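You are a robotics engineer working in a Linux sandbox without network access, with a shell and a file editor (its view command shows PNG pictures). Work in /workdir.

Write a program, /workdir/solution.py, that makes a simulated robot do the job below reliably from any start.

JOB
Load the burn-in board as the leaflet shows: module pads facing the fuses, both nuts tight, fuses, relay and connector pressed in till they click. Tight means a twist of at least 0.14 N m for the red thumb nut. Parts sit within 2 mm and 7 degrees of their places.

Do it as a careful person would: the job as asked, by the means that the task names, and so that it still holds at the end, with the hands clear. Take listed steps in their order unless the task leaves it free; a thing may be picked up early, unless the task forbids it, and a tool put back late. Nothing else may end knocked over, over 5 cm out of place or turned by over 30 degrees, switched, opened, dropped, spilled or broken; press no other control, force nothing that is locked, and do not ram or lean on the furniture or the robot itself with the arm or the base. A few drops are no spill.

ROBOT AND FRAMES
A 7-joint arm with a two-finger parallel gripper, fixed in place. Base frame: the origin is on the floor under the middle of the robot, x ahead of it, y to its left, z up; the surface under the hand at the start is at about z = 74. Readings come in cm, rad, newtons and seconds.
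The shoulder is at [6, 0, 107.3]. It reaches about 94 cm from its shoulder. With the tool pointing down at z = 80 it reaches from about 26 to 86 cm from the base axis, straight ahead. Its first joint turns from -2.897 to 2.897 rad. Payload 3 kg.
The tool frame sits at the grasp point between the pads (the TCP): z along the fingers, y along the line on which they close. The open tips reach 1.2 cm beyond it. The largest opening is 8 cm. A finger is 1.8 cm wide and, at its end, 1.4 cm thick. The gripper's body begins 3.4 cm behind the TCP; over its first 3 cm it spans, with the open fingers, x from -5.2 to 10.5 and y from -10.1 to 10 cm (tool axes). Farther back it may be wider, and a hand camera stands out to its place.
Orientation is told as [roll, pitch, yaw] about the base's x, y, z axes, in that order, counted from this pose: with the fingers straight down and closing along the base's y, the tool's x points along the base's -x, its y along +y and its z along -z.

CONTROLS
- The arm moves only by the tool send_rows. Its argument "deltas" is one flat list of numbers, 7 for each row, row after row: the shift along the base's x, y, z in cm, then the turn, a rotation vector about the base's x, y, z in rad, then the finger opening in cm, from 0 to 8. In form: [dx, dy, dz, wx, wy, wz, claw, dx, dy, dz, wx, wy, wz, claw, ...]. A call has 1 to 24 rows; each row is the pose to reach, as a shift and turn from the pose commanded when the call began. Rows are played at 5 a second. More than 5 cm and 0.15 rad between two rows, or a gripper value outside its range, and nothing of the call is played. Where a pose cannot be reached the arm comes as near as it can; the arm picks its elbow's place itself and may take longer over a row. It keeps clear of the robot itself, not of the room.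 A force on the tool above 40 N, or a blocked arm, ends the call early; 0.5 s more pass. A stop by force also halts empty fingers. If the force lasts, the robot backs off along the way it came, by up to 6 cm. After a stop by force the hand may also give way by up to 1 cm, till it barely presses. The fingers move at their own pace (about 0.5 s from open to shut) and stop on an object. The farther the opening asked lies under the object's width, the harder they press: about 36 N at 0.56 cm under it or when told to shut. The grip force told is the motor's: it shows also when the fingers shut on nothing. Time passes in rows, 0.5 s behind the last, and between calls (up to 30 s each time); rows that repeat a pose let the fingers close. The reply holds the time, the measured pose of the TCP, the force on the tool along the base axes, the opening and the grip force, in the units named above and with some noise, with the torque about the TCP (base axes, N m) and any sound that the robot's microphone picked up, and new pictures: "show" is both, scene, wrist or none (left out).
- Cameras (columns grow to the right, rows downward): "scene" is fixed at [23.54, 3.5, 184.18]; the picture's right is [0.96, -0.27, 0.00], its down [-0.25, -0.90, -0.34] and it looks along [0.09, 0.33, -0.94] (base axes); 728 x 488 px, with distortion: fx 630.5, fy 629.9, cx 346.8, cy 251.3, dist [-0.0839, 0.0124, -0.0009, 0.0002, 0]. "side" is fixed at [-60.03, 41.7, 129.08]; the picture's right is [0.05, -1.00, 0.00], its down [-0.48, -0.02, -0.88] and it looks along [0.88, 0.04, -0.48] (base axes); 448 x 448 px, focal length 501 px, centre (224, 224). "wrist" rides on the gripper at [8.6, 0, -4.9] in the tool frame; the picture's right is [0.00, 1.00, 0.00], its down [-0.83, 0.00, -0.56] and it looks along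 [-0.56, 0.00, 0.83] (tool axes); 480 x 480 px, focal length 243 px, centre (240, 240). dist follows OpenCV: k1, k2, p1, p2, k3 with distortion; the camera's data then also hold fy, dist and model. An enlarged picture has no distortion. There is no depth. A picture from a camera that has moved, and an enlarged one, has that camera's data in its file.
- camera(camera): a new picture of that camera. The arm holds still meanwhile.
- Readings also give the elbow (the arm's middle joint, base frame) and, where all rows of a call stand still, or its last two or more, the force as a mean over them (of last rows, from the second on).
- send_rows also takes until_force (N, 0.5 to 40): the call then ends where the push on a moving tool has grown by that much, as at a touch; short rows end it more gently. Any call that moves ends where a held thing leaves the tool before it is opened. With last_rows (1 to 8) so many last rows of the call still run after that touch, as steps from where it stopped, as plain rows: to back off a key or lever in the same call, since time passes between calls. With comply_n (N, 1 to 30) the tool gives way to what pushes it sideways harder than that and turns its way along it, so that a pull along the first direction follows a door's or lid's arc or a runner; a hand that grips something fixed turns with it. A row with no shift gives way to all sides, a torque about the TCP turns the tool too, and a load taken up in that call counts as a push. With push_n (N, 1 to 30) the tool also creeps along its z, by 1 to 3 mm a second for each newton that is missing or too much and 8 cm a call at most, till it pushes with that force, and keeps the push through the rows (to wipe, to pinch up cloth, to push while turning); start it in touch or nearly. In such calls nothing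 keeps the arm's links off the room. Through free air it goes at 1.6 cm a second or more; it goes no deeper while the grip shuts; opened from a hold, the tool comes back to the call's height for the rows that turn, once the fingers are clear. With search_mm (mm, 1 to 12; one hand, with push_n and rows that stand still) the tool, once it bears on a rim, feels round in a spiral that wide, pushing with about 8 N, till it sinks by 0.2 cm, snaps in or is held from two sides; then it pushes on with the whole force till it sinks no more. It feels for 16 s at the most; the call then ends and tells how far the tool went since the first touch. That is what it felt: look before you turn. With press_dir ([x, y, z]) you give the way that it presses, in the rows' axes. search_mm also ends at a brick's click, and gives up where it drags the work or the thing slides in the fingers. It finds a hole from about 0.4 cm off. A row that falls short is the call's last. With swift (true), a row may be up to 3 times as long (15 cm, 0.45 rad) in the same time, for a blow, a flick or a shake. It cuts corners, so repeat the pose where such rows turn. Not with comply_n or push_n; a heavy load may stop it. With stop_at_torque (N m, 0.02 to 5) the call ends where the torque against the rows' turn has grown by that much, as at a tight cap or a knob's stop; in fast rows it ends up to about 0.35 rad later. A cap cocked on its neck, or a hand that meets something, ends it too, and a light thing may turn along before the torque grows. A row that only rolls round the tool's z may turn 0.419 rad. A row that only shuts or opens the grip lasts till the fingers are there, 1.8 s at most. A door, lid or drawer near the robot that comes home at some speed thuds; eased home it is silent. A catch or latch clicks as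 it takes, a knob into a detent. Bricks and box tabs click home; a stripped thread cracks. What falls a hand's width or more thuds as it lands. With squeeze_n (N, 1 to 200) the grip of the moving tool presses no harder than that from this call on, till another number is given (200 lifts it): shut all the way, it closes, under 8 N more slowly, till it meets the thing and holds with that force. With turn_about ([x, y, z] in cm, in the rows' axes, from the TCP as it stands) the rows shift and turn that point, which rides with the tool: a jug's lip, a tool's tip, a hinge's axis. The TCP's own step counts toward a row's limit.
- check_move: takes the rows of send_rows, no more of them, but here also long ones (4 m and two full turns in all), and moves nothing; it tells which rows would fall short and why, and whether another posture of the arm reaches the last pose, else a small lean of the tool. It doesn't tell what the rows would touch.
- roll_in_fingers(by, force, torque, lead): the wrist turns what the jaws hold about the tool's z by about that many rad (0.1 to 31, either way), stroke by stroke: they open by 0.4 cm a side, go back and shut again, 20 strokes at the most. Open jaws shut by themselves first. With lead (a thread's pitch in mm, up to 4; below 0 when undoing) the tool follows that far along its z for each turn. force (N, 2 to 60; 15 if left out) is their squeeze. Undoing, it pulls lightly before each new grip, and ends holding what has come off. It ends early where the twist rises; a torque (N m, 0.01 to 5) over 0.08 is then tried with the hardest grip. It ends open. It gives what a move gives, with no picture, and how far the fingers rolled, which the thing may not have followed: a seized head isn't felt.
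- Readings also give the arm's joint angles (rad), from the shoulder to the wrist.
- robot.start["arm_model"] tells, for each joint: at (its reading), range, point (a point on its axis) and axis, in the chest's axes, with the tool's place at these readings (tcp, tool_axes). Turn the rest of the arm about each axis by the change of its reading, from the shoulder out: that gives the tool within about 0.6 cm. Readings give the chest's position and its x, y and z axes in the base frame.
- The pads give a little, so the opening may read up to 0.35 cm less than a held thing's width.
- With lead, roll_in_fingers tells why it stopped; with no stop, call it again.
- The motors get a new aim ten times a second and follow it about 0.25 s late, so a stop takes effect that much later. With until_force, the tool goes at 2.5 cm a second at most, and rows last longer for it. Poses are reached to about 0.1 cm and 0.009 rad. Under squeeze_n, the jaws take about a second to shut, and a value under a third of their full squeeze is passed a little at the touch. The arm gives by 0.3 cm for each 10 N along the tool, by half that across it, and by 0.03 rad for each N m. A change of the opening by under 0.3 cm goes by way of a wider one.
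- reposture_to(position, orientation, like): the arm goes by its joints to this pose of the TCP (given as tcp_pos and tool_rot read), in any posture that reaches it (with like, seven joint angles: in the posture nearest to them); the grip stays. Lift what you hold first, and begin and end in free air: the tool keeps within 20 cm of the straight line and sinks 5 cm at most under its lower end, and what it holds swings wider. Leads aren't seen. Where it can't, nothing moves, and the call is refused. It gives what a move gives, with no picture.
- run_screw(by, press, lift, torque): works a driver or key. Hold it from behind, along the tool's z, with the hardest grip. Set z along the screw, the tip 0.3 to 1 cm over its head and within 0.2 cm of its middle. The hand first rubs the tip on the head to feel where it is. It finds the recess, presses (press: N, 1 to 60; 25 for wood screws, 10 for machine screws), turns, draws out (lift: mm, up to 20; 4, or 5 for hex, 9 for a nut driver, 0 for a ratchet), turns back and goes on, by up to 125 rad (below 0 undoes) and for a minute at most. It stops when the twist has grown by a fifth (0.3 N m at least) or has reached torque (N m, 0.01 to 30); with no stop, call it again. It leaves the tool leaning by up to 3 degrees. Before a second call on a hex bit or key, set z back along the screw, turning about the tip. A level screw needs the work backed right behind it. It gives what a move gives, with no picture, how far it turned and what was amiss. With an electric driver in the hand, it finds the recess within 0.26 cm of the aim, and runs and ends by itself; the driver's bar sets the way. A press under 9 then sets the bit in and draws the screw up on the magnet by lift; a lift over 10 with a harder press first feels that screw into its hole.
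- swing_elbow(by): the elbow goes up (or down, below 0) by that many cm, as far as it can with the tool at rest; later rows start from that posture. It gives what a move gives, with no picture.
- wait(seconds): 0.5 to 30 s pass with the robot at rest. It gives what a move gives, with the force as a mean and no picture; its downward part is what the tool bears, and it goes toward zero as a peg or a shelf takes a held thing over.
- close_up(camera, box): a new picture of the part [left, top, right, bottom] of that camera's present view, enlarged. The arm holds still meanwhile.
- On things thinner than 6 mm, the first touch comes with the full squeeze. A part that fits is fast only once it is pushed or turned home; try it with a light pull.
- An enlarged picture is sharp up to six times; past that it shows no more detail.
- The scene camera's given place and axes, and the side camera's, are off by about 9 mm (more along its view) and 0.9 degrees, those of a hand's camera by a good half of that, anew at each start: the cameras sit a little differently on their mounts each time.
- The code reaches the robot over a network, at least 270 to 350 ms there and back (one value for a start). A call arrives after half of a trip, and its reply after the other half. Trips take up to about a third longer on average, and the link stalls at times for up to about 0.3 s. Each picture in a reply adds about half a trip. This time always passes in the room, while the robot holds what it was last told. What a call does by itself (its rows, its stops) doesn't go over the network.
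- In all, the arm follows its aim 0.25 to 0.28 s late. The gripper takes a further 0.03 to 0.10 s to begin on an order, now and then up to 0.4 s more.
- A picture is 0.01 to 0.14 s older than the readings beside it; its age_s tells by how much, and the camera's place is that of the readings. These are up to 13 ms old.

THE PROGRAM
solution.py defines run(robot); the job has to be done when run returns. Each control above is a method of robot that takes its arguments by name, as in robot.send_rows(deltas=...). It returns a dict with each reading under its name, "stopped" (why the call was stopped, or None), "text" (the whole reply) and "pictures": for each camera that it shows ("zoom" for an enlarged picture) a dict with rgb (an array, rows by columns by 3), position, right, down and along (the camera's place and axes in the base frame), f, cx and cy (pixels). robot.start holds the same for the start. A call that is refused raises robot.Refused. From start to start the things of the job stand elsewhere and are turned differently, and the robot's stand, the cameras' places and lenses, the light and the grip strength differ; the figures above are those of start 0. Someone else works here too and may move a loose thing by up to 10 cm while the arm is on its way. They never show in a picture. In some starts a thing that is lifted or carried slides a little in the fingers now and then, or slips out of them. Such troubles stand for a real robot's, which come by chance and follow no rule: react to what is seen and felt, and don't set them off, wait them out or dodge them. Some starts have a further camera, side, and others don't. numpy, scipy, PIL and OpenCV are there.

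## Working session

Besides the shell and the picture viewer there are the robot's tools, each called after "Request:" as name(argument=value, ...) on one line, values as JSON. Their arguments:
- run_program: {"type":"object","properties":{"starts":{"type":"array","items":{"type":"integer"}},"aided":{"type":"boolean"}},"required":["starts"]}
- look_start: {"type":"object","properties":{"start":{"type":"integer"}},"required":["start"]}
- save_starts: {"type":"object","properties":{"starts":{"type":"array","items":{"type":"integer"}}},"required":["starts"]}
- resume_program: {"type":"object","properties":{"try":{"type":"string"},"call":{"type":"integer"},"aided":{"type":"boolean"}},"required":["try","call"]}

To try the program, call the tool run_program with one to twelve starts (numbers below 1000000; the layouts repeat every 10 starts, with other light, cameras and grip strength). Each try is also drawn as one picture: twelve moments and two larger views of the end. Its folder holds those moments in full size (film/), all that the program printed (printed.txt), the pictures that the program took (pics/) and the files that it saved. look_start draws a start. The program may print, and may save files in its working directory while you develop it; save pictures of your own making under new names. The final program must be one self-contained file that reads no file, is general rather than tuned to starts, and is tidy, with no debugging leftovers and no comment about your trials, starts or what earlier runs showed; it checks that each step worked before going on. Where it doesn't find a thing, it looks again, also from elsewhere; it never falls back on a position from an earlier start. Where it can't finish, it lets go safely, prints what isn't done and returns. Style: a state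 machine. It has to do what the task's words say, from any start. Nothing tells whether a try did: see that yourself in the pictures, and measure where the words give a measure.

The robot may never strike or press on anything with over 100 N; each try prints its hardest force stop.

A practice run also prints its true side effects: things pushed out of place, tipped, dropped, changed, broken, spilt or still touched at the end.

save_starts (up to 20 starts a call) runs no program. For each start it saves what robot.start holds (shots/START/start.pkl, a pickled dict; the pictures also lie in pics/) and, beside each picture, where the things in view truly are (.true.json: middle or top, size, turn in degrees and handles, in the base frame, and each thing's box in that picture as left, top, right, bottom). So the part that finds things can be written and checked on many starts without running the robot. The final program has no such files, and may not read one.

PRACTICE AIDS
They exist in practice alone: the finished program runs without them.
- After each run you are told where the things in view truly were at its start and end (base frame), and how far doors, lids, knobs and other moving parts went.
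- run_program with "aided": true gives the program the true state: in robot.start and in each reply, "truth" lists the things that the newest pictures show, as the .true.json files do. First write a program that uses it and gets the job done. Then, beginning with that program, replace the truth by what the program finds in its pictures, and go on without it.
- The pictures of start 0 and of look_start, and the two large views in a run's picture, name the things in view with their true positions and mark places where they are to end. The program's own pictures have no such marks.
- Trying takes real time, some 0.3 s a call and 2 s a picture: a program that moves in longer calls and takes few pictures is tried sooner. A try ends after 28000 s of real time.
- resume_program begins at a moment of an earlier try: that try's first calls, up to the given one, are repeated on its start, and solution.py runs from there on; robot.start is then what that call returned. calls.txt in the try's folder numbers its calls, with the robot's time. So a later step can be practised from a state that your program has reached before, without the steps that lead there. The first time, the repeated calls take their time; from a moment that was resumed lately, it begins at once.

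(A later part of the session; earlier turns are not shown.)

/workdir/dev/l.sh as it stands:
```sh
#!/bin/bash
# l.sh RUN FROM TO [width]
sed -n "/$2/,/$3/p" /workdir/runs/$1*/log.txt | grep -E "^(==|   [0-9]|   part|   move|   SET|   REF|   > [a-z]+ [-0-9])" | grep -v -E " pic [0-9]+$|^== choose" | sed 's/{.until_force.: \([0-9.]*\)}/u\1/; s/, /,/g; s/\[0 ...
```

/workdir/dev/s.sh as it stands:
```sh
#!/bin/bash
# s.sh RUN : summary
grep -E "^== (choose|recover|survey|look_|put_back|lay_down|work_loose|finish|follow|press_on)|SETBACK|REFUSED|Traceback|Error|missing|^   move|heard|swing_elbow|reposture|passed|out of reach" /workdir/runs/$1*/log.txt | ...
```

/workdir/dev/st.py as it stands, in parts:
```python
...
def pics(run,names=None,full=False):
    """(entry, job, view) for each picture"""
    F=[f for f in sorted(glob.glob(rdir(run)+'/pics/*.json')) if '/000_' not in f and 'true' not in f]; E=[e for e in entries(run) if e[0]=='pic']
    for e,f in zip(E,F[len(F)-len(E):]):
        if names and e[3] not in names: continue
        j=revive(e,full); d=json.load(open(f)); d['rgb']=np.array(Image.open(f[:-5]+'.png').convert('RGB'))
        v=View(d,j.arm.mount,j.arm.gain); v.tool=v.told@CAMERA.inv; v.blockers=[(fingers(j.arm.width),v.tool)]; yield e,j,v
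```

```bash
cd /workdir; sed -n 321,620p src/50_job*
```

```text
    def set_down(self, goal):
        """Lower the held part till it touches, about at a pose of the tool, and let it go."""
        arm = self.arm
        if not arm.line(arm.aim.nudged(arm.pose.step_to(goal.raised(0.5))), 0.5, until_force=3):
            arm.settle(goal.raised(0.5), 0.15)
            arm.shift(-1.5, 0.1, until_force=2)
        self.let_go()

    def let_go(self):
        arm = self.arm
        self.part.pose, self.held = arm.pose @ self.held, None
        arm.grip(self.move.hold.width + PLAY)
        self.check(arm.play([arm.aim.raised(height) for height in (0.4, 0.9, 1.5, 3, 5.5)]))

    def swing_upright(self):
        """Hook the fuse's blade under the plate's edge, and draw it round that till it points down."""
        arm, world = self.arm, self.world
        rot = tool_rotation(heading(world.board.rot[:, 1]))

        def station(y, z):
            return Pose(world.board @ (PLATE_EDGE + (0, y, z)) - rot @ (self.held @ PIVOT), rot)

        self.travel(station(*SWING[0]).raised(1.5))
        if not world.track_board(self.look_in_hand()):
            raise Setback("the board is not where it was")
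        arm.play([arm.aim.nudged(arm.pose.step_to(station(*SWING[0])))], squeeze_n=LIGHT_PINCH)
        for y, z in SWING[1:]:
            self.check(arm.line(station(y, z), 0.3, until_force=8))
        arm.play([arm.aim] * 2, squeeze_n=FULL_SQUEEZE)
        self.held = self.held.swung(align(self.held.rot[:, 2], -EZ), self.held @ PIVOT).shifted(SWING_SLIP)
        self.check(arm.line(station(-3, 1.8)))
        self.look_in_hand([self.held.swung(turn(EY * lag * DEG), self.held @ PIVOT).shifted(EZ * slide)
                           for lag in range(-45, 16, 10) for slide in (0, 0.2)], SWUNG_SPREAD)
        if angle_between(self.held.rot[:, 2], -EZ) > 26 * DEG:
            raise Setback("the fuse has not come upright")
        return self.carry

    def carry(self):
        """Bring the part over its slot, and see how it sits in the hand and where the board is."""
        self.travel(self.seated.raised(self.slot.depth + 3))
        self.check(self.arm.shift(-1.5, 0.5, until_force=5))
        if self.world.track_board(self.look_in_hand()):
            return self.insert
        self.tries += 1
        return self.follow_board if self.tries < TRIES_A_STEP else self.put_back

    def follow_board(self):
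        """Find the board again, with or without a part in the hand."""
        self.replan(but=self.part)
        self.go_to_station(*OVERVIEW)
        if not self.world.find_board(self.arm.look()):
            raise Setback("the board is not in sight")
        self.replan(but=self.part)
        return self.choose if self.held is None else self.carry

    @property
    def seated(self):
        """The tool's pose with the held part in its slot."""
        return self.world.board @ self.seat @ self.held.inv

    @property
    def entered(self):
        return self.arm.snapped or self.arm.pose.pos[2] - self.seated.pos[2] < self.slot.entered

    def insert(self):
        """Lower the part into its slot, feeling for the mouth if it does not go straight in."""
        arm, slot, seated = self.arm, self.slot, self.seated
        mouth = seated.raised(slot.depth + 0.3)
        self.check(arm.line(arm.aim.nudged(arm.pose.step_to(mouth)), 0.5, until_force=5))
        arm.settle(mouth, 0.08 if slot.kind.round else 0.05, tries=3)
        arm.shift(seated.pos[2] - 0.2 - arm.pose.pos[2], 0.2, until_force=5)
        self.check(None)
        # A straight push comes first, since feeling about would cock a part that is in the mouth already.
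        for options in ({}, {"search_mm": 4}):
            if not self.entered:
                arm.bear_down(9, **options)
        if not self.entered:
            raise Setback("the part does not go in")
        if slot.kind is NUT:
            return self.start_nut
        if slot.clicks:
            return self.press
        self.let_go()
        return self.verify

    def start_nut(self):
        """Leave the nut standing on its stud, with the open fingers round it."""
        arm, nut = self.arm, self.part
        nut.pose, self.held = arm.pose @ self.held, None
        arm.grip(NUT_OPENING)
        self.check(arm.line(Pose(nut.pose.pos + EZ * NUT_GRIP, tool_rotation(lean_and_yaw(arm.aim.rot)[1])), 0.5))
        self.look_at_nut(nut)
        if self.gap(nut) > 0.85:
            raise Setback("the nut has not gone onto its stud")
        return self.accept

    def look_at_nut(self, nut):
        """See how far a nut stands over the plate, looking from the front of the board."""
        arm, world = self.arm, self.world
        yaw = nearest_turn(heading(world.board.rot[:, 1]), arm.kinematics.azimuth(nut.middle))
        swing = yaw - arm.waypoint(arm.aim, arm.joints).yaw
        if abs(swing) > 0.6 or arm.opening < NUT_OPENING:
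            self.check(arm.roll(swing, NUT_OPENING))
        view = arm.look(nut.middle, 5.5)
        world.track_board(view)
        seat = min((world.board @ (x, y, PLATE_TOP) for x, y in STUDS), key=lambda seat: np.linalg.norm(seat - nut.middle))
        start = Pose(np.r_[seat[:2], max(nut.pose.pos[2], seat[2])], world.board.rot)
        pose, share = world.fit_on_axis(nut, view, start)
        if share < 0.3:
            raise Setback("the nut is not seen on its stud")
        nut.pose = Pose(np.r_[seat[:2], pose.pos[2]], start.rot)

    def reach_nut(self):
        """Put the open fingers round a nut on its stud, unless they are there."""
        arm, nut = self.arm, self.done[self.slot.nut]
        if np.linalg.norm(arm.pose.pos - nut.pose.pos - EZ * NUT_GRIP) > 0.5:
            rot = tool_rotation(heading(self.world.board.rot[:, 1]))
            arm.opening = NUT_OPENING
            self.replan()
            self.travel(Pose(nut.pose.pos + EZ * (NUT_GRIP + 2.5), rot))
            self.look_at_nut(nut)
            self.come_down(Pose(nut.pose.pos + EZ * NUT_GRIP, rot), 1.5)
        return self.run_down

    def stroke(self, nut, angle, pace, torque):
        """Take a new grip on a nut and turn it; tells whether the twist has risen to the torque."""
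        arm = self.arm
        self.check(arm.roll(min(arm.joints[6] - STROKE_START, angle + 0.3), NUT_OPENING))
        astray = nut.pose.pos + EZ * (NUT_GRIP - NUT_LEAD * angle) - arm.pose.pos
        stopped = arm.roll(-angle, 0, shift=0.7 * astray, pace=pace, stop_at_torque=torque)
        if stopped and "torque" in stopped:
            return True
        self.check(stopped)
        nut.pose = nut.pose.raised(-NUT_LEAD * angle)
        return False

    def gap(self, nut):
        return (self.world.board.inv @ nut.pose.pos)[2] - PLATE_TOP

    def run_down(self):
        """Spin the nut down its stud, by as many turns as it stands over the plate."""
        nut, (longest, pace), bears = self.done[self.slot.nut], QUICK_STROKE, False
        for _ in range(4):
            if self.gap(nut) < (0.2 if bears else 0.06):
                return self.tighten if self.slot.torque else self.leave_nut
            angle = self.gap(nut) / NUT_LEAD
            strokes = int(np.ceil(angle / longest))
            bears = any(self.stroke(nut, angle / strokes, pace, 0.12) for _ in range(strokes))
            self.look_at_nut(nut)
        raise Setback("the nut does not run down")

    def tighten(self):
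        """Turn the nut on, slowly, till the twist has risen to the step's torque and stays there."""
        nut, torque = self.done[self.slot.nut], self.slot.torque
        if not any(self.stroke(nut, *SLOW_STROKE, torque) and self.draw_up(torque) for _ in range(10)):
            raise Setback("the nut does not come tight")
        self.look_at_nut(nut)
        if self.gap(nut) > 0.2:
            raise Setback("the nut has stuck over the plate")
        return self.leave_nut

    def draw_up(self, torque):
        """Turn a gripped nut by small steps; tells whether the twist, read at rest, reaches the torque."""
        for _ in range(15):
            self.check(self.arm.play([self.arm.aim.nudged(-NUT_STEP * FREE[5])]))
            if self.arm.twist >= torque:
                print(f"{self.slot.name}: {self.arm.twist:.2f} N m")
                return True
        return False

    def leave_nut(self):
        self.arm.opening = NUT_OPENING
        self.check(self.arm.play([self.arm.aim.raised(height) for height in (0, 1.2, 3.5)]))
        self.done[self.slot.name] = self.done[self.slot.nut]
        return self.choose

    def press_till_snap(self, home):
        """Push down, harder and harder, till the part is heard to snap in or the tool sinks past a pose."""
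        arm = self.arm
        for force in PRESS_FORCES:
            if not arm.snapped and arm.pose.pos[2] > home.pos[2] - 0.2:
                arm.bear_down(force)
        arm.bear_down(1)

    def press(self):
        """Press the held part home."""
        self.press_till_snap(self.seated)
        self.let_go()
        return self.verify if self.arm.snapped else self.look_at_slot

    def press_on_top(self):
        """Press a part that stands in its holder home with the shut fingers, which cannot cock it."""
        arm, seat = self.arm, self.world.board @ self.seat
        top = (seat @ self.part.kind.points)[:, 2].max()
        touch = Pose(np.r_[seat.pos[:2], top + TIP], tool_rotation(heading(self.world.board.rot[:, 1])))
        arm.grip(0)
        self.check(arm.line(touch.raised(1.5), 1.5))
        arm.settle(touch.raised(1.5), 0.08)
        arm.shift(-1.7, 0.3, until_force=5)
        self.press_till_snap(touch)
        self.check(arm.shift(5, 1.5))
        arm.grip(NUT_OPENING)
        return self.verify

    def verify(self):
        """See that the part sits in its slot; one that has not been heard to snap in has to sit right down."""
        world, part = self.world, self.part
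        view = self.arm.look(part.middle, max(part.kind.shape.radius + 1, 5.5))
        world.track_board(view)
        seat = world.board @ self.seat
        part.pose, share = fit([view], part.kind.shape, seat, SLIDING, others=world.things(but=part))
        leeway = 0.25 if not self.slot.clicks else 0.5 if self.arm.snapped else 0.07
        if share < 0.35 or part.kind.difference(seat, part.pose)[0] > leeway:
            raise Setback("the part does not sit in its place")
        return self.accept

    def accept(self):
        self.world.install(self.part)
        self.done[self.slot.name] = self.part
        print(f"{self.slot.name}: {'clicked home' if self.slot.clicks and self.arm.snapped else 'in place'}")
        return self.choose

    # ---- states: clearing up

    def recover(self):
        """Draw the hand up, put back what it still holds, and look again."""
        arm = self.arm
        arm.play([arm.aim], squeeze_n=FULL_SQUEEZE)
        if self.holding and self.tries < TRIES_A_STEP + 3 and not arm.shift(2.5, 0.3, until_force=6):
            return self.put_back
        self.free_hand()
        if self.slot is None:
            return self.survey if self.surveys else self.find_board
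        if self.part is None:
            return self.follow_board
        self.part.troubles += 1
        if self.seat and np.linalg.norm(self.part.pose.pos - self.world.board @ self.seat.pos) < 6:
            return self.look_at_slot
        return self.look_nearby if self.part.troubles % 3 else self.survey

    def look_at_slot(self):
        """See whether a part that has left the fingers over its slot has gone into it."""
        world, part, slot = self.world, self.part, self.slot
        seat, rot = world.board @ self.seat, tool_rotation(heading(world.board.rot[:, 1]))
        self.replan()
        self.view_from(seat.pos, [Pose(seat.pos + EZ * (part.kind.shape.radius / 2 + 8), rot)])
        view = self.arm.look(seat @ part.kind.shape.middle, max(part.kind.shape.radius + 1, 5.5))
        world.track_board(view)
        seat = world.board @ self.seat
        pose, share = world.fit_on_axis(part, view, seat.raised(slot.entered / 2))
        offset = pose.pos - seat.pos
        if share < 0.4 or np.linalg.norm(offset[:2]) > 0.2 or not -0.15 < offset[2] < slot.entered or part.troubles > 4:
            self.seat = None
            return self.look_nearby
        part.pose = pose
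        if slot.kind is NUT:
            return self.accept
        return self.press_on_top if slot.clicks else self.verify

    def free_hand(self):
        arm = self.arm
        if self.held is not None:
            self.part.pose, self.held = arm.pose @ self.held, None
        if arm.opening < arm.width + 0.1 and arm.width > 0.2:
            arm.grip(arm.width + PLAY)
        arm.shift(4, 0.8, until_force=10)

    def put_back(self):
        """Put the part back where it was taken from."""
        self.travel(self.taken_at.raised(3))
        self.set_down(self.taken_at)
        self.part.troubles += 1
        return self.look_nearby

    def finish(self):
        """Tell what is not done, and draw the hand away."""
        for slot in STEPS:
            if slot.name not in self.done:
                print(f"not done: {slot.name}")
        if self.holding:
            self.arm.shift(-15, 0.5, until_force=4)
        self.free_hand()
        self.arm.shift(6, 2, until_force=10)


def run(robot):
    job = Job(robot)
    job.run(job.find_board)
```

```bash
cd /workdir; cat dev/hook.py; cat dev/x_drop.py; cat dev/r.sh dev/c.sh dev/st.py dev/t44.py dev/ed.py; cat dev/common.py | head -80
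```

```text
import pickle,time,io,base64,traceback,builtins,zlib
_G={id(o):(n,) for n,o in list(globals().items()) if isinstance(o,(Shape,Kind))}
for _i,_k in enumerate(KINDS):
    _G[id(_k)]=('K',_i); _G[id(_k.shape)]=('KS',_i)
    for _j,_h in enumerate(_k.holds): _G[id(_h)]=('H',_i,_j)
for _i,_s in enumerate(STEPS): _G[id(_s)]=('S',_i)
def _back(t):
    return KINDS[t[1]] if t[0]=='K' else KINDS[t[1]].shape if t[0]=='KS' else KINDS[t[1]].holds[t[2]] if t[0]=='H' else STEPS[t[1]] if t[0]=='S' else globals()[t[0]]
class _P(pickle.Pickler):
    def persistent_id(s,o):
        if isinstance(o,type) and globals().get(o.__name__) is o: return (o.__name__,)
        if isinstance(o,(Terrain,Planner)) or o is _S.get('robot',0): return ('_NONE',)
        return _G.get(id(o))
    def reducer_override(s,o):
        if isinstance(o,tuple) and hasattr(o,'_fields'): return type(o),tuple(o)
        if type(o).__name__ in('Pose','Part','World','Arm','Job','Kinematics','Shape','Move','Hold') and not isinstance(o,type):
            d=dict(o.__dict__)
            if isinstance(o,Arm): d['reading']={k:v for k,v in d['reading'].items() if k not in('pictures','arm_model')}
            return object.__new__,(type(o),),d
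        return NotImplemented
class _U(pickle.Unpickler):
    def persistent_load(s,t): return _back(t)
_NONE=None; _S={'n':0,'pics':0,'bad':0}; _LOG=[]; _ST=[]
def _dumps(o):
    b=io.BytesIO(); _P(b,4).dump(o); return b.getvalue()
def _loads(b): return _U(io.BytesIO(b)).load()
def log(*a): _LOG.append(' '.join(str(x) for x in a))
def print(*a): log('   >',*a); builtins.print(*[str(x)[-300:] for x in a])
class _Robot:
    def __init__(s,r): s._r=r; s.start=r.start; s.Refused=r.Refused
    def __getattr__(s,name):
        def f(**k):
            job=_S.get('job'); opts={a:(np.round(b,2).tolist() if not isinstance(b,str) else b) for a,b in k.items() if a not in('deltas','box','camera')}
            try: r=getattr(s._r,name)(**k)
            except s._r.Refused as e:
                log('   REFUSED',name,opts,e); raise
            _S['n']+=1
            if name in('camera','close_up'):
                _S['pics']+=1; _ST.append(('pic',_S['n'],_S['pics'],_S.get('state'),_dumps(job))); log(f"   {_S['n']} pic {_S['pics']}")
            elif 'tcp_pos' in r and job:
                B=job.world.board if job.world else Pose(); d=np.reshape(k.get('deltas',[0]*7),(-1,7))
                extra={a:b for a,b in r.items() if a not in('stopped','clock','tcp_pos','tool_rot','ft_force','ft_torque','width','finger_force','joint angles','elbow','chest position','chest axes','text','pictures','mean force','truth') and not a.startswith(('joints allow','stopped in','stops so far'))}
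                log(f"   {_S['n']} t{r['clock']:.0f}",name if name!='send_rows' else f"r{len(d)} {(d[-1,:3]@B.rot).round(2).tolist()}"+(f' yaw {d[-1,5]:.1f}' if abs(d[-1,5])>.2 else ''),opts or '','->',('err '+str(((r['tcp_pos']+job.arm.bias-job.seated.pos)@B.rot).round(2).tolist()) if _S['state'] in('insert','press') and job.held is not None else (B.inv@(r['tcp_pos']+job.arm.bias)).round(2).tolist()),'F',(np.array(r.get('mean force',r['ft_force']))@B.rot).round(1).tolist(),'w',r['width'],*(('Tz',r['ft_torque'][2],'q7',r['joint angles'][6]) if _S['state'] in('run_down','tighten','reach_nut') else ('T',r['ft_torque']) if _S['state']=='work_loose' else ()),*(('Q',np.round(r['joint angles'],1).tolist()) if name in('swing_elbow','reposture_to') or abs(r['joint angles'][2])>.75 else ()),(r['stopped'] or '').replace('the force on the tool changed by as much as was asked','TOUCH')[:150].split('; the commanded')[0],extra or '')
            return r
        return f
def _wrap(name):
    f=getattr(Job,name)
    def g(self):
        _S['state']=name; _S['shares']=[]; _ST.append(('state',_S['n'],_S['pics'],name,_dumps(self))); t=time.process_time()
        log(f"== {name} @{_S['n']} {self.slot.name if self.slot else ''} w{time.time()-_S['t0']:.0f}")
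        if STOP(self,name): return None
        try: return f(self)
        except Exception as e:
            if not isinstance(e,Setback): log(traceback.format_exc())
            log('   SETBACK',e); _S['bad']+=1; k=self.slot.name if self.slot else ''; _S[k]=_S.get(k,0)+1; raise
        finally:
            B=self.world.board if self.world else Pose(); p=self.part
            if p and name in('inspect','verify'): p.snap=''
            if name in('inspect','verify','carry','lay_down','swing_upright') and p: log('   part',(B.inv@p.middle).round(2).tolist(),'tilt',round(tilt(p.pose.rot)/DEG,1),'share',round(getattr(p,'share',0),2),getattr(p,'snap',''),*(('board',round(getattr(self.world,'share',0),2),((B.pos-self.world.table.pos)@B.rot)[:2].round(2)) if name!='inspect' else ()))
            if name=='inspect' and self.move:
                m=self.move; log('   move',self.onward.__name__,'cost',round(m.cost,2),'lean',[round(angle_between((q@m.grasp).rot[:,2],-EZ)/DEG) for q in (p.pose,m.target)],'area',round(m.hold.cover(m.grasp)*m.hold.area,2),'tool',(B.inv@p.pose@m.grasp).pos.round(2).tolist(),(B.inv@m.target@m.grasp).pos.round(2).tolist())
            if name=='survey': log('   missing',[k.name for k in KINDS if self.world.missing(k)],'mount',Pose().step_to(self.arm.mount).round(4),'board',B.pos.round(2),round(heading(B.rot[:,0])/DEG,2),'bias',self.arm.bias.round(3))
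            if time.process_time()-t>4: log('   cpu',round(time.process_time()-t,1))
    g.__name__=name; setattr(Job,name,g)
def GIVEUP(job,name,each=2,early=4,total=9):
    k=job.slot.name if job.slot else ''
    if name=='choose' and (getattr(job.slot,'clicks',0) or k in('hood 6','module 6')) and _S.get(k,0)>=each: job.done.setdefault(k,None); k=='module 6' and job.done.setdefault('hood 6',None)
    return _S.get(k,0)>=early or _S['bad']>=total
def STOP(job,name): return False
RESUME=None
def PREP(job): pass
_STATES='find_board calibrate survey look_nearby choose inspect pick work_loose lay_down swing_upright carry follow_board insert start_nut reach_nut run_down tighten leave_nut press press_on_top verify recover put_back review look_at_slot finish nudge clear_way'.split()
def run(robot):
    for n in _STATES:
        if hasattr(Job,n): _wrap(n)
    rob=_S['robot']=_Robot(robot); t0=_S['t0']=time.time()
    if RESUME:
        _S['n'],name,b=RESUME; job=_loads(zlib.decompress(base64.b64decode(b))); job.arm.robot=rob
        if job.world and 'table' not in job.world.__dict__: job.world.table=job.world.board.raised(-BOARD_HEIGHT)
        if job.world: job.world.ground=job.world.lay_ground(); job.replan(job.part if job.held is not None else None)
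        state=getattr(job,name)
    else: job=Job(rob); state=job.find_board
    _S['job']=job
    try:
        state=PREP(job) or state; job.run(state)
    except Exception: log(traceback.format_exc()); print(traceback.format_exc()[-1200:])
    print('real',round(time.time()-t0),'sim',job.arm.reading['clock'],'calls',_S['n'],'pics',_S['pics'],'done',len(job.done))
    open('log.txt','w').write('\n'.join(_LOG)+'\n'); pickle.dump(_ST,open('states.pkl','wb'))
_fit,_many=fit,fit_from_many
def fit(views,shape,*a,**k):
    r=_fit(views,shape,*a,**k); j=_S.get('job')
    if j and j.world and shape in(BOARD,COVERED_BOARD): j.world.share=r[1]
    elif j and j.part and shape is j.part.kind.shape: _S['shares'].append(r[1]); j.part.share=max(_S['shares'])
    return r
_S['shares']=[]
_lih,_lan=World.locate_in_hand,Job.look_at_nut
def _a(s,part,view,*a):
    old=part.pose; _S['shares']=[]; r=_lih(s,part,view,*a); ax=view.tool.rot.T
    part.snap=f"{(ax@(part.middle-old@part.kind.shape.middle)).round(2)} {(ax@old.step_to(part.pose)[3:]).round(3)}"; return r
def _b(s,nut): _lan(s,nut); log('   gap',round(s.gap(nut),3))
World.locate_in_hand,Job.look_at_nut=_a,_b
_through=Arm.through
def PREP(job):
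    r=_S['rng']=np.random.default_rng(int(job.arm.reading['pictures']['wrist']['rgb'].sum())%100000)
    _S['drop']=DROPS(r); log('DROPS',_S['drop'])
def DROPS(r):
    return [f"module {r.integers(3,7)}",f"hood {r.integers(2,7)}",f"nut {r.integers(1,3)}",r.choice(["purple","orange","red"])+" fuse",str(r.choice(["relay","connector"]))]
def through(self,waypoints):
    j=_S['job']
    if _S['state'] in('carry','swing_upright') and j.slot.name in _S['drop'] and j.held is not None:
        rows=rows_through(waypoints); B=j.world.board
        over=[i for i,p in enumerate(rows) if (np.abs((B.inv@p.pos)[:2])<(13.5,8.7)).all() and (i==0 or np.linalg.norm(p.pos-rows[i-1].pos)>.1)]
        if over:
            _S['drop'].remove(j.slot.name); k=int(_S['rng'].choice(over)); a=max(k-5,0)
            if a: self.play(rows[:a])
            rows=rows+[rows[-1]]*3; seq=rows[a:k+2]+[rows[k+1]]*3; w=self.width+.9
            log('DROP at',(B.inv@rows[k].pos).round(1))
            d=[float(x) for i,p in enumerate(seq) for x in(*self.aim.step_to(p),w if i+a in(k,k+1) else 0)]
            self.call('send_rows',deltas=d); return 'injected slip'
    return _through(self,waypoints)
Arm.through=through
def STOP(job,name): return GIVEUP(job,name,each=5,early=7,total=22)
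#!/bin/bash
# r.sh RUN : result summary
cd /workdir; dev/s.sh $1 120 | grep -v "^== choose\|move carry cost 0\.[01]\|swing_elbow\|move swing\|== lay_down\|heard\|it sank"; echo snaps $(grep -c "snap'" runs/$1*/log.txt) searches $(grep -c "search_mm" runs/$1*/log.txt); dev/l.sh $1 "== tighten.*tightening" "== inspect.*purple" 120 | grep -E "^== tighten|r1 .*Tz 0\.[2-9]" | sed 's/.*Tz/Tz/' | tr '\n' ' '; echo; cd dev; python3 t48.py $1 | grep -v connector; grep -A3 "^== verify.*connector" ../runs/$1*/log.txt | grep part
#!/bin/bash
# c.sh RUN FROM TO [width]
sed -n "/$2/,/$3/p" /workdir/runs/$1*/log.txt | grep -v " pic [0-9]*$" | sed "s/{'push_n': \([0-9]*\), 'press_dir': \[[^]]*\]/P\1/; s/\[0.0, 0.0, 0.0\]//; s/, /,/g; s/stopped in row//; s/{'until_force': \([0-9]*\)}/u\1/; s/{'position.*'like'/like/; s/  */ /g" | cut -c1-${4:-160}
from common import *
import json
from PIL import Image
exec(open('/workdir/dev/hook.py').read(),globals())
def rdir(run): return glob.glob(f'/workdir/runs/{run}*')[0]
def entries(run): return pickle.load(open(rdir(run)+'/states.pkl','rb'))
def revive(e,full=True):
    j=_loads(e[4])
    if j.world:
        for sh,_ in j.world.clutter: sh.round=False
    if j.world and 'table' not in j.world.__dict__: j.world.table=j.world.board.raised(-BOARD_HEIGHT)
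    if j.world and full: j.world.ground=j.world.lay_ground(); j.replan()
    return j
def state(run,call,name=None): return revive([e for e in entries(run) if e[0]=='state' and e[1]==call and name in(None,e[3])][0])
def pics(run,names=None,full=False):
    """(entry, job, view) for each picture"""
    F=[f for f in sorted(glob.glob(rdir(run)+'/pics/*.json')) if '/000_' not in f and 'true' not in f]; E=[e for e in entries(run) if e[0]=='pic']
    for e,f in zip(E,F[len(F)-len(E):]):
        if names and e[3] not in names: continue
        j=revive(e,full); d=json.load(open(f)); d['rgb']=np.array(Image.open(f[:-5]+'.png').convert('RGB'))
        v=View(d,j.arm.mount,j.arm.gain); v.tool=v.told@CAMERA.inv; v.blockers=[(fingers(j.arm.width),v.tool)]; yield e,j,v
from st import *
run=sys.argv[1]; lo,hi=int(sys.argv[2]),int(sys.argv[3]); ims=[]
for e,j,v in pics(run):
    if lo<=e[1]<=hi:
        im=np.clip(v.rgb,0,255).astype('u1').copy(); im=cv2.resize(im,(400,400)); cv2.putText(im,f"{e[1]} {e[3]}",(4,16),0,.55,(255,255,0),1); ims.append(im)
n=int(sys.argv[4]) if sys.argv[4:] else 4
ims+=[ims[0]*0]*(-len(ims)%n)
cv2.imwrite('/workdir/pics/a.png',np.vstack([np.hstack(ims[i:i+n]) for i in range(0,len(ims),n)])[...,::-1])
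def sub(f,a,b,n=1):
    f='/workdir/src/'+f; s=open(f).read(); assert s.count(a)>=1,(f,a); open(f,'w').write(s.replace(a,b,n))
def between(f,a,b,new):
    f='/workdir/src/'+f; s=open(f).read(); i=s.index(a); j=s.index(b,i) if b else len(s); open(f,'w').write(s[:i]+new+s[j:])
G,M,V,W,A,P,J='10_geometry.py 20_models.py 30_vision.py 35_world.py 40_arm.py 45_plan.py 50_job.py'.split()
import sys,pickle,glob,numpy as np,cv2
sys.path.insert(0,'/workdir/dev')
from mont import mont
for _f in sorted(glob.glob('/workdir/src/*.py')): exec(compile(open(_f).read(),_f,'exec'),globals())
np.set_printoptions(precision=3,suppress=True,linewidth=160)
def draw(view,things,reach=None,col=(255,0,255)):
    im=np.clip(view.rgb,0,255).astype('u1').copy()
    for shape,pose in things:
        o=find_outline(view,shape,pose,reach or 0.05)
        for p,w in zip(view.project(pose@o.points),o.weights): cv2.circle(im,tuple(int(round(a*8)) for a in p),6,col if w>0.2 else (0,255,255),-1,cv2.LINE_AA,3)
    return im
def pfit(views_poses,make,params,free,reaches=(0.3,0.2,0.1,0.07,0.05,0.05),freedom=LEVEL):
    """views_poses: list of [views,pose]; fits named params and poses"""
    params=dict(params); nf=len(freedom)
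    for reach in reaches:
        shape=make(**params)
        O=[[find_outline(v,shape,p,reach) for v in vs] for vs,p in views_poses]
        w=np.concatenate([o.weights for os in O for o in os])
        def res(x):
            s=make(**{**params,**{k:params[k]+x[i] for i,k in enumerate(free)}}); out=[]
            for j,((vs,p),os) in enumerate(zip(views_poses,O)):
                q=p.nudged(x[len(free)+nf*j:len(free)+nf*j+nf]@freedom)
                out+=[misfit(v,o._replace(points=s.on_edges(o.edges,o.fractions)),q) for v,o in zip(vs,os)]
            return np.concatenate(out)
        z=np.zeros(len(free)+nf*len(views_poses)); x=solve(res,w,reach/3,z,z); r=res(x)
        for i,k in enumerate(free): params[k]+=x[i]
        for j,vp in enumerate(views_poses): vp[1]=vp[1].nudged(x[len(free)+nf*j:len(free)+nf*j+nf]@freedom)
    print({k:round(float(params[k]),3) for k in free},'med',np.median(abs(r[w>.2])).round(4),'share',np.mean((abs(r)<.035)&(w>.2)).round(2),[(p.pos,round(heading(p.rot[:,0])/DEG,2)) for _,p in views_poses][:3])
    return params
import inspect
def defaults(f): return {k:v.default for k,v in inspect.signature(f).parameters.items()}

def load(run):
    D=pickle.load(open(glob.glob(f'/workdir/runs/{run}*/log.pkl')[0],'rb')); V=[]
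    mount=Pose(*D['mount'])
    import json
    J=[json.load(open(f)) for f in sorted(glob.glob(f'/workdir/runs/{run}*/pics/*.json')) if '/000_' not in f]
    for c,j in zip(D['L'],J):
        if len(J)==len(D['L']): c['told']=(j['position'],Rotation.from_matrix(np.array([j['right'],j['down'],j['along']]).T).as_matrix())
        R=c['told'][1]; v=View(dict(rgb=c['rgb'],right=R[:,0],down=R[:,1],along=R[:,2],position=c['told'][0],f=c['f'],cx=c['c'][0]+.5,cy=c['c'][1]+.5),mount)
        v.tag=c['tag']; v.tool=Pose(*c['tool']); v.width=c['width']; v.blockers=[(fingers(c['width']),v.tool)]; V.append(v)
    B=Pose(*D['board'])
    if run in RUNS.values():
        import os
        f=f'/workdir/dev/cal_{run}.pkl'
        if not os.path.exists(f):
            m,b=calibrate([v for v in V if v.tag=='cal'],B); pickle.dump((m.pos,m.rot,b.pos,b.rot),open(f,'wb'))
        a=pickle.load(open(f,'rb')); mount=Pose(*a[:2]); B=Pose(*a[2:])
        for v in V: v.pose=v.told@mount
        pl=Plan(V[0],B@(0,-1,-1.42),20,3); q=B.inv@pl.points; m=pl.seen&(np.abs(q[...,1]+1)>11)&(np.abs(q[...,1]+1)<17)&(np.abs(q[...,0])<14)
        g=TABLE_COLOUR/np.median(V[0].sample(V[0].project(pl.points))[m],0)
        for v in V: v.rgb=(v.rgb*g).astype('f4')
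    return V,B,mount,D
RUNS={s:('009' if s in(2,3) else '010')+f'_start{s}' for s in range(10)}
def true_board(B):
    yaw=round(heading(B.rot[:,0])/(np.pi/4))*np.pi/4; R=turn(EZ*yaw); p=R@np.round(R.T@B.pos); return flat_pose(p[0],p[1],75.42,yaw)

def world(s):
    V,B,M,D=load(RUNS[s]); W=World(B); d=pickle.load(open(f'/workdir/dev/world{s}.pkl','rb'))
    W.fixtures={f[0]:Pose(*p) for f,p in zip(FIXTURES,d['fix'])}; W.ground=Terrain(W.table,[(BOARD,B),*W.fixtures.items()])
    W.parts=[Part(KINDS[k],Pose(p,r)) for k,p,r in d['parts']]; W.clutter=[(Shape(Piece(*c)),Pose(p,r)) for c,p,r in d['clutter']]
    return W,V
def truth(s):
    import json
    T={}
    for f in glob.glob(f'/workdir/shots/{s}/pics/*true.json')+glob.glob(f'/workdir/shots/{s+10}/pics/*true.json'):
        for t in json.load(open(f))['things']: T[tuple(t['centre'])]=t
    return list(T.values())
def crop(v,things,point,half=2.6,size=240,reach=.12,others=()):
    u=v.project(point); h=half*v.scale(point); k=size/(2*h)
    im=np.clip(cv2.warpAffine(v.rgb,np.array([[k,0,size/2-k*u[0]],[0,k,size/2-k*u[1]]]),(size,size),flags=cv2.INTER_CUBIC),0,255).astype('u1')
    for sh,p in things:
        o=find_outline(v,sh,p,reach,others)
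        if not o.expected: continue
        for q,w,r in zip((v.project(p@o.points)-u)*k+size/2,o.weights,misfit(v,o,p)): cv2.circle(im,tuple(int(round(a*8)) for a in q),9,(255,0,255) if w>.2 and abs(r)<max(.035,1.2/v.scale(point)) else (0,255,255),-1,cv2.LINE_AA,3)
    return im
```

```bash
cd /workdir; for s in 50 51 52 53 55 56; do echo "== $s"; dev/r.sh 038_start$s | cut -c1-220 | head -70; done
```

```text
== 50
== survey @19 w24
 missing []
 SETBACK the fingers closed to 0.00 cm,not on the part
== recover @65 module 2 w88
== look_nearby @67 module 2 w89
 move carry cost 0.55 lean [12,12] area 0.78
 move carry cost 0.9 lean [3,3] area 0.91
 SETBACK the part has slipped out of the fingers
== recover @150 module 5 w212
== look_nearby @152 module 5 w214
 move carry cost 3.76 lean [15,15] area 0.12
 SETBACK the part has slipped out of the fingers
== recover @270 hood 4 w408
== look_at_slot @272 hood 4 w411
== look_nearby @274 hood 4 w414
 move carry cost 0.47 lean [0,0] area 0.82
 move carry cost 0.25 lean [6,6] area 0.56
 SETBACK the part has slipped out of the fingers
== recover @405 nut 2 w746
== look_at_slot @407 nut 2 w749
== look_nearby @409 nut 2 w751
 move carry cost 1.01 lean [42,6] area 0.51
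 move lay_down cost 2.33 lean [0,0] area 0.52
 SETBACK the part is not where it was seen
== recover @510 purple fuse w1058
== look_nearby @513 purple fuse w1061
== survey @516 purple fuse w1065
 missing ['purple fuse']
== survey @532 purple fuse w1088
 missing ['purple fuse']
== survey @548 purple fuse w1114
 missing ['purple fuse']
== survey @563 purple fuse w1137
 missing ['purple fuse']
== survey @578 purple fuse w1160
 missing ['purple fuse']
== survey @594 purple fuse w1186
 missing ['purple fuse']
== survey @609 purple fuse w1208
 missing ['purple fuse']
== survey @624 purple fuse w1233
 missing ['purple fuse']
== survey @640 purple fuse w1257
 missing ['purple fuse']
== survey @655 purple fuse w1280
 missing ['purple fuse']
== finish @670 purple fuse w1303
snaps 0 searches 1
== tighten @466 tightening nut 1 w962 Tz 0.22 q7 -1.114  == tighten @483 tightening nut 2 w997 Tz 0.22 q7 -0.51  
== 51
== survey @19 w23
 21 t32 reposture_to like: [0.07,-0.22,0.0,2.69,0.0,0.67,-1.33]} -> [5.06,-1.59,18.94] F [0.4,-0.1,0.4] w 8.01 Q [0.1,-0
 missing []
 SETBACK the part has slipped out of the fingers
== recover @134 module 5 w180
== look_nearby @136 module 5 w183
 SETBACK the part is not where it was seen
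== recover @162 module 6 w223
== look_nearby @165 module 6 w227
== survey @168 module 6 w231
 missing ['hood']
 SETBACK no room to take the part
== recover @187 module 6 w310
== look_nearby @190 module 6 w323
 SETBACK no room to take the part
== recover @197 module 6 w357
== look_nearby @200 module 6 w372
 move lay_down cost 3.63 lean [0,16] area 0.12
 move lay_down cost 5.44 lean [52,30] area 0.82
 move carry cost 0.6 lean [6,6] area 0.77
 move carry cost 0.74 lean [18,18] area 0.62
 move lay_down cost 5.63 lean [36,30] area 0.55
 SETBACK the part has slipped out of the fingers
== recover @384 hood 6 w684
== look_at_slot @386 hood 6 w686
== look_nearby @388 hood 6 w688
 SETBACK the part is not where it was seen
== recover @395 hood 6 w695
== look_nearby @398 hood 6 w698
== survey @401 hood 6 w701
 missing ['hood']
== survey @416 hood 6 w723
 427 t742 reposture_to like: [0.64,0.11,0.01,1.74,0.15,1.49,0.63]} -> [-28.17,0.11,38.02] F [-0.5,-0.9,0.0] w 7.99 Q [0.
 missing ['hood']
== survey @433 hood 6 w748
 missing ['hood']
== survey @448 hood 6 w770
 missing ['hood']
== survey @463 hood 6 w794
 missing ['hood']
== survey @478 hood 6 w815
 missing ['hood']
== survey @493 hood 6 w837
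 missing ['hood']
== survey @508 hood 6 w859
 missing []
 SETBACK the part is not where it was seen
== recover @527 hood 6 w890
== look_nearby @530 hood 6 w893
== survey @533 hood 6 w896
 missing ['hood','nut']
== finish @548 hood 6 w917
snaps 0 searches 0

== 52
== survey @19 w23
 missing []
 SETBACK the part has slipped out of the fingers
== recover @85 module 3 w114
== look_nearby @87 module 3 w117
 SETBACK the part is not where it was seen
== recover @94 module 3 w131
== look_nearby @97 module 3 w136
 move carry cost 0.56 lean [12,12] area 0.78
 SETBACK the part is not where it was seen
== recover @166 module 6 w244
== look_nearby @169 module 6 w248
== survey @172 module 6 w251
 missing []
 188 t313 r20 [-82.15,10.74,-16.04] yaw 0.4 -> [-47.53,10.43,13.49] F [-0.4,0.7,0.6] w 7.97 {'out of reach,approached as
 SETBACK the part is not where it was seen
== recover @191 module 6 w302
== look_nearby @194 module 6 w307
== survey @197 module 6 w314
 missing []
 move lay_down cost 9.5 lean [39,31] area 0.29
 SETBACK the fingers closed to 0.01 cm,not on the part
== recover @221 module 6 w380
== look_nearby @223 module 6 w383
 move carry cost 1.78 lean [4,27] area 0.35
 SETBACK the fingers closed to 0.01 cm,not on the part
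== recover @275 hood 2 w474
== look_nearby @277 hood 2 w477
 SETBACK the part has slipped out of the fingers
== recover @331 hood 4 w570
== look_nearby @333 hood 4 w572
== survey @336 hood 4 w575
 missing []
 move carry cost 1.43 lean [0,0] area 0.82
== follow_board @450 nut 1 w738
 SETBACK the part has slipped out of the fingers
== recover @494 nut 2 w950
== look_at_slot @496 nut 2 w952
== look_nearby @498 nut 2 w954
 SETBACK no room to take the part
== recover @505 nut 2 w968
== look_nearby @508 nut 2 w973
 SETBACK no room to take the part
== recover @515 nut 2 w986
== look_nearby @518 nut 2 w992
 SETBACK no room to take the part
== recover @525 nut 2 w1006
== look_nearby @528 nut 2 w1011
 SETBACK no room to take the part
== recover @535 nut 2 w1025
== look_nearby @538 nut 2 w1031
 SETBACK no room to take the part
== recover @545 nut 2 w1044
== look_nearby @548 nut 2 w1049
 SETBACK no room to take the part
== recover @555 nut 2 w1064
snaps 0 searches 3

== 53
 19 t28 reposture_to like: [-0.82,-0.23,0.0,2.57,0.0,0.8,-0.03]} -> [16.02,-5.1,23.19] F [0.5,0.2,1.1] w 7.99 Q [-0.8,-0
== survey @21 w25
 missing []
 SETBACK the fingers closed to 0.01 cm,not on the part
== recover @47 module 1 w61
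== look_nearby @49 module 1 w62
 SETBACK the part has slipped out of the fingers
== recover @156 module 5 w217
== look_at_slot @158 module 5 w219
== look_nearby @160 module 5 w223
 move carry cost 0.91 lean [6,6] area 0.62
 move carry cost 0.91 lean [6,6] area 0.62
 SETBACK the part has slipped out of the fingers
== recover @276 hood 4 w389
== look_at_slot @278 hood 4 w393
== look_nearby @280 hood 4 w395
 move lay_down cost 5.04 lean [39,31] area 0.53
 move lay_down cost 0.85 lean [0,0] area 0.52
 move lay_down cost 5.0 lean [36,34] area 0.53
== follow_board @432 nut 1 w636
== follow_board @437 nut 1 w643
== follow_board @442 nut 1 w651
== follow_board @447 nut 1 w659
== follow_board @452 nut 1 w667
== follow_board @457 nut 1 w675
== follow_board @462 nut 1 w684
 SETBACK the part has slipped out of the fingers
== recover @504 nut 2 w867
== look_at_slot @506 nut 2 w869
== look_nearby @508 nut 2 w871
 SETBACK the nut does not come tight
== recover @551 running nut 2 down w1067
== follow_board @554 running nut 2 down w1073
 SETBACK the nut does not come tight
== recover @582 running nut 2 down w1238
== follow_board @585 running nut 2 down w1244
 SETBACK the nut does not come tight
== recover @618 running nut 2 down w1434
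== follow_board @621 running nut 2 down w1440
 SETBACK the nut does not come tight
== recover @650 running nut 2 down w1590
== follow_board @653 running nut 2 down w1596
 SETBACK the nut does not come tight
== recover @688 running nut 2 down w1773
== follow_board @691 running nut 2 down w1776
 SETBACK the nut does not come tight
== recover @726 running nut 2 down w1969
== follow_board @729 running nut 2 down w1976
 SETBACK the nut does not come tight
== recover @758 running nut 2 down w2125
snaps 0 searches 1

== 55
== survey @19 w23
 missing []
 SETBACK the part has slipped out of the fingers
== recover @116 module 4 w171
== look_nearby @118 module 4 w174
 move lay_down cost 5.52 lean [40,31] area 0.72
 move carry cost 0.91 lean [6,6] area 0.62
 move lay_down cost 7.1 lean [27,27] area 0.3
 SETBACK the part has slipped out of the fingers
== recover @314 hood 5 w520
== look_at_slot @316 hood 5 w523
== look_nearby @318 hood 5 w526
 move carry cost 0.37 lean [0,0] area 0.82
 move carry cost 0.31 lean [3,3] area 0.52
 SETBACK the part has slipped out of the fingers
== recover @396 nut 1 w654
== look_at_slot @398 nut 1 w655
== look_nearby @400 nut 1 w657
 move lay_down cost 1.33 lean [1,15] area 0.27
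 SETBACK the part has slipped out of the fingers
== recover @543 purple fuse w1166
== look_nearby @545 purple fuse w1169
 SETBACK no room to take the part
== recover @552 purple fuse w1192
== look_nearby @555 purple fuse w1203
 SETBACK no room to take the part
== recover @562 purple fuse w1226
== look_nearby @565 purple fuse w1235
 SETBACK no room to take the part
== recover @572 purple fuse w1258
== look_nearby @575 purple fuse w1269
 SETBACK no room to take the part
== recover @582 purple fuse w1292
== look_nearby @585 purple fuse w1302
 move lay_down cost 0.76 lean [2,0] area 0.33
 SETBACK the board is not where it was
== recover @657 red fuse w1433
== put_back @659 red fuse w1436
== look_nearby @665 red fuse w1443
 676 t1236 r2 [0.0,0.0,-0.31] {'until_force': 3} -> [-5.22,-15.35,-0.23] F [0.7,-0.6,-0.4] w 2.59 stopped in row 2: the 
 move lay_down cost 0.0 lean [0,0] area 1.57
 move lay_down cost 5.24 lean [30,54] area 1.15
 SETBACK the part has slipped out of the fingers
== recover @749 relay w1565
== look_at_slot @751 relay w1567
== look_nearby @753 relay w1569
 move lay_down cost 2.35 lean [0,0] area 0.11
 move lay_down cost 0.0 lean [0,0] area 2.89
 move lay_down cost 5.24 lean [30,54] area 1.15
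 851 t1533 r7 [0.0,0.0,-1.36] {'until_force': 5} -> err [0.01,-0.01,0.06] F [-0.6,-0.8,-1.5] w 2.93 stopped in row 7: TO
== finish @855 w1730
snaps 4 searches 0
== tighten @491 tightening nut 1 w1039 Tz 0.22 q7 -1.531  == tighten @509 tightening nut 2 w1114 Tz 0.26 q7 -1.632  
038_start55 orange fuse 6 0.99 [ 0.01 -0.01 -0.  ] [-0.7  0.6  0.4] | z only -0.01 0.99
038_start55 red fuse 3 0.99 [-0.04 -0.05  0.03] [-0.5  0.7  0.4] | z only -0.01 0.56
038_start55 relay 2 0.93 [-0.03 -0.08  0.08] [-0.3 -0.  -0.5] | z only -0.01 0.6
   part [9.2, -5.62, 1.35] tilt 0.0 share 0.91  board 0.8 [0.03 0.19]
== 56
== survey @19 w25
 missing []
 SETBACK the part has slipped out of the fingers
== recover @102 module 4 w140
== look_nearby @104 module 4 w142
 move carry cost 1.08 lean [9,9] area 0.58
 move carry cost 1.1 lean [6,6] area 0.62
 move carry cost 1.18 lean [3,3] area 0.46
 SETBACK the part has slipped out of the fingers
== recover @220 hood 3 w324
== look_at_slot @222 hood 3 w326
== look_nearby @224 hood 3 w330
 SETBACK no room to take the part
== recover @231 hood 3 w344
== look_nearby @234 hood 3 w351
 SETBACK no room to take the part
== recover @241 hood 3 w365
== look_nearby @244 hood 3 w369
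 SETBACK no room to take the part
== recover @251 hood 3 w383
== look_nearby @254 hood 3 w390
 SETBACK no room to take the part
== recover @261 hood 3 w403
== look_nearby @264 hood 3 w411
 SETBACK no room to take the part
== recover @271 hood 3 w424
== look_nearby @274 hood 3 w431
 SETBACK no room to take the part
== recover @281 hood 3 w445
snaps 0 searches 0
Traceback (most recent call last):
  File "/workdir/dev/t48.py", line 5, in <module>
    B=L[-1][1].world.board
      ~^^^^
IndexError: list index out of range
Traceback (most recent call last):
  File "/workdir/dev/t48.py", line 5, in <module>
    B=L[-1][1].world.board
      ~^^^^
IndexError: list index out of range
Traceback (most recent call last):
  File "/workdir/dev/t48.py", line 5, in <module>
    B=L[-1][1].world.board
      ~^^^^
IndexError: list index out of range
Traceback (most recent call last):
  File "/workdir/dev/t48.py", line 5, in <module>
    B=L[-1][1].world.board
      ~^^^^
IndexError: list index out of range
Traceback (most recent call last):
  File "/workdir/dev/t48.py", line 5, in <module>
    B=L[-1][1].world.board
      ~^^^^
IndexError: list index out of range
```

```bash
cd /workdir/dev; cat > t60.py <<'E'
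from st import *
ims=[]
for run,lo,hi in (('038_start52',498,505),('038_start56',224,231),('038_start55',545,552),('038_start51',388,395),('038_start51',180,187)):
    L=[(e,j,v) for e,j,v in pics(run) if lo<=e[1]<=hi]
    for e,j,v in L[-4:]:
        im=np.clip(v.rgb,0,255).astype('u1').copy(); im=cv2.resize(im,(380,380)); cv2.putText(im,f"{run[-2:]} {e[1]} {e[3]}",(4,16),0,.55,(255,255,0),1); ims.append(im)
    ims+=[ims[0]*0]*(-len(ims)%4)
cv2.imwrite('/workdir/pics/a.png',np.vstack([np.hstack(ims[i:i+4]) for i in range(0,len(ims),4)])[...,::-1])
E
python3 t60.py
```

```text
(no output)
```

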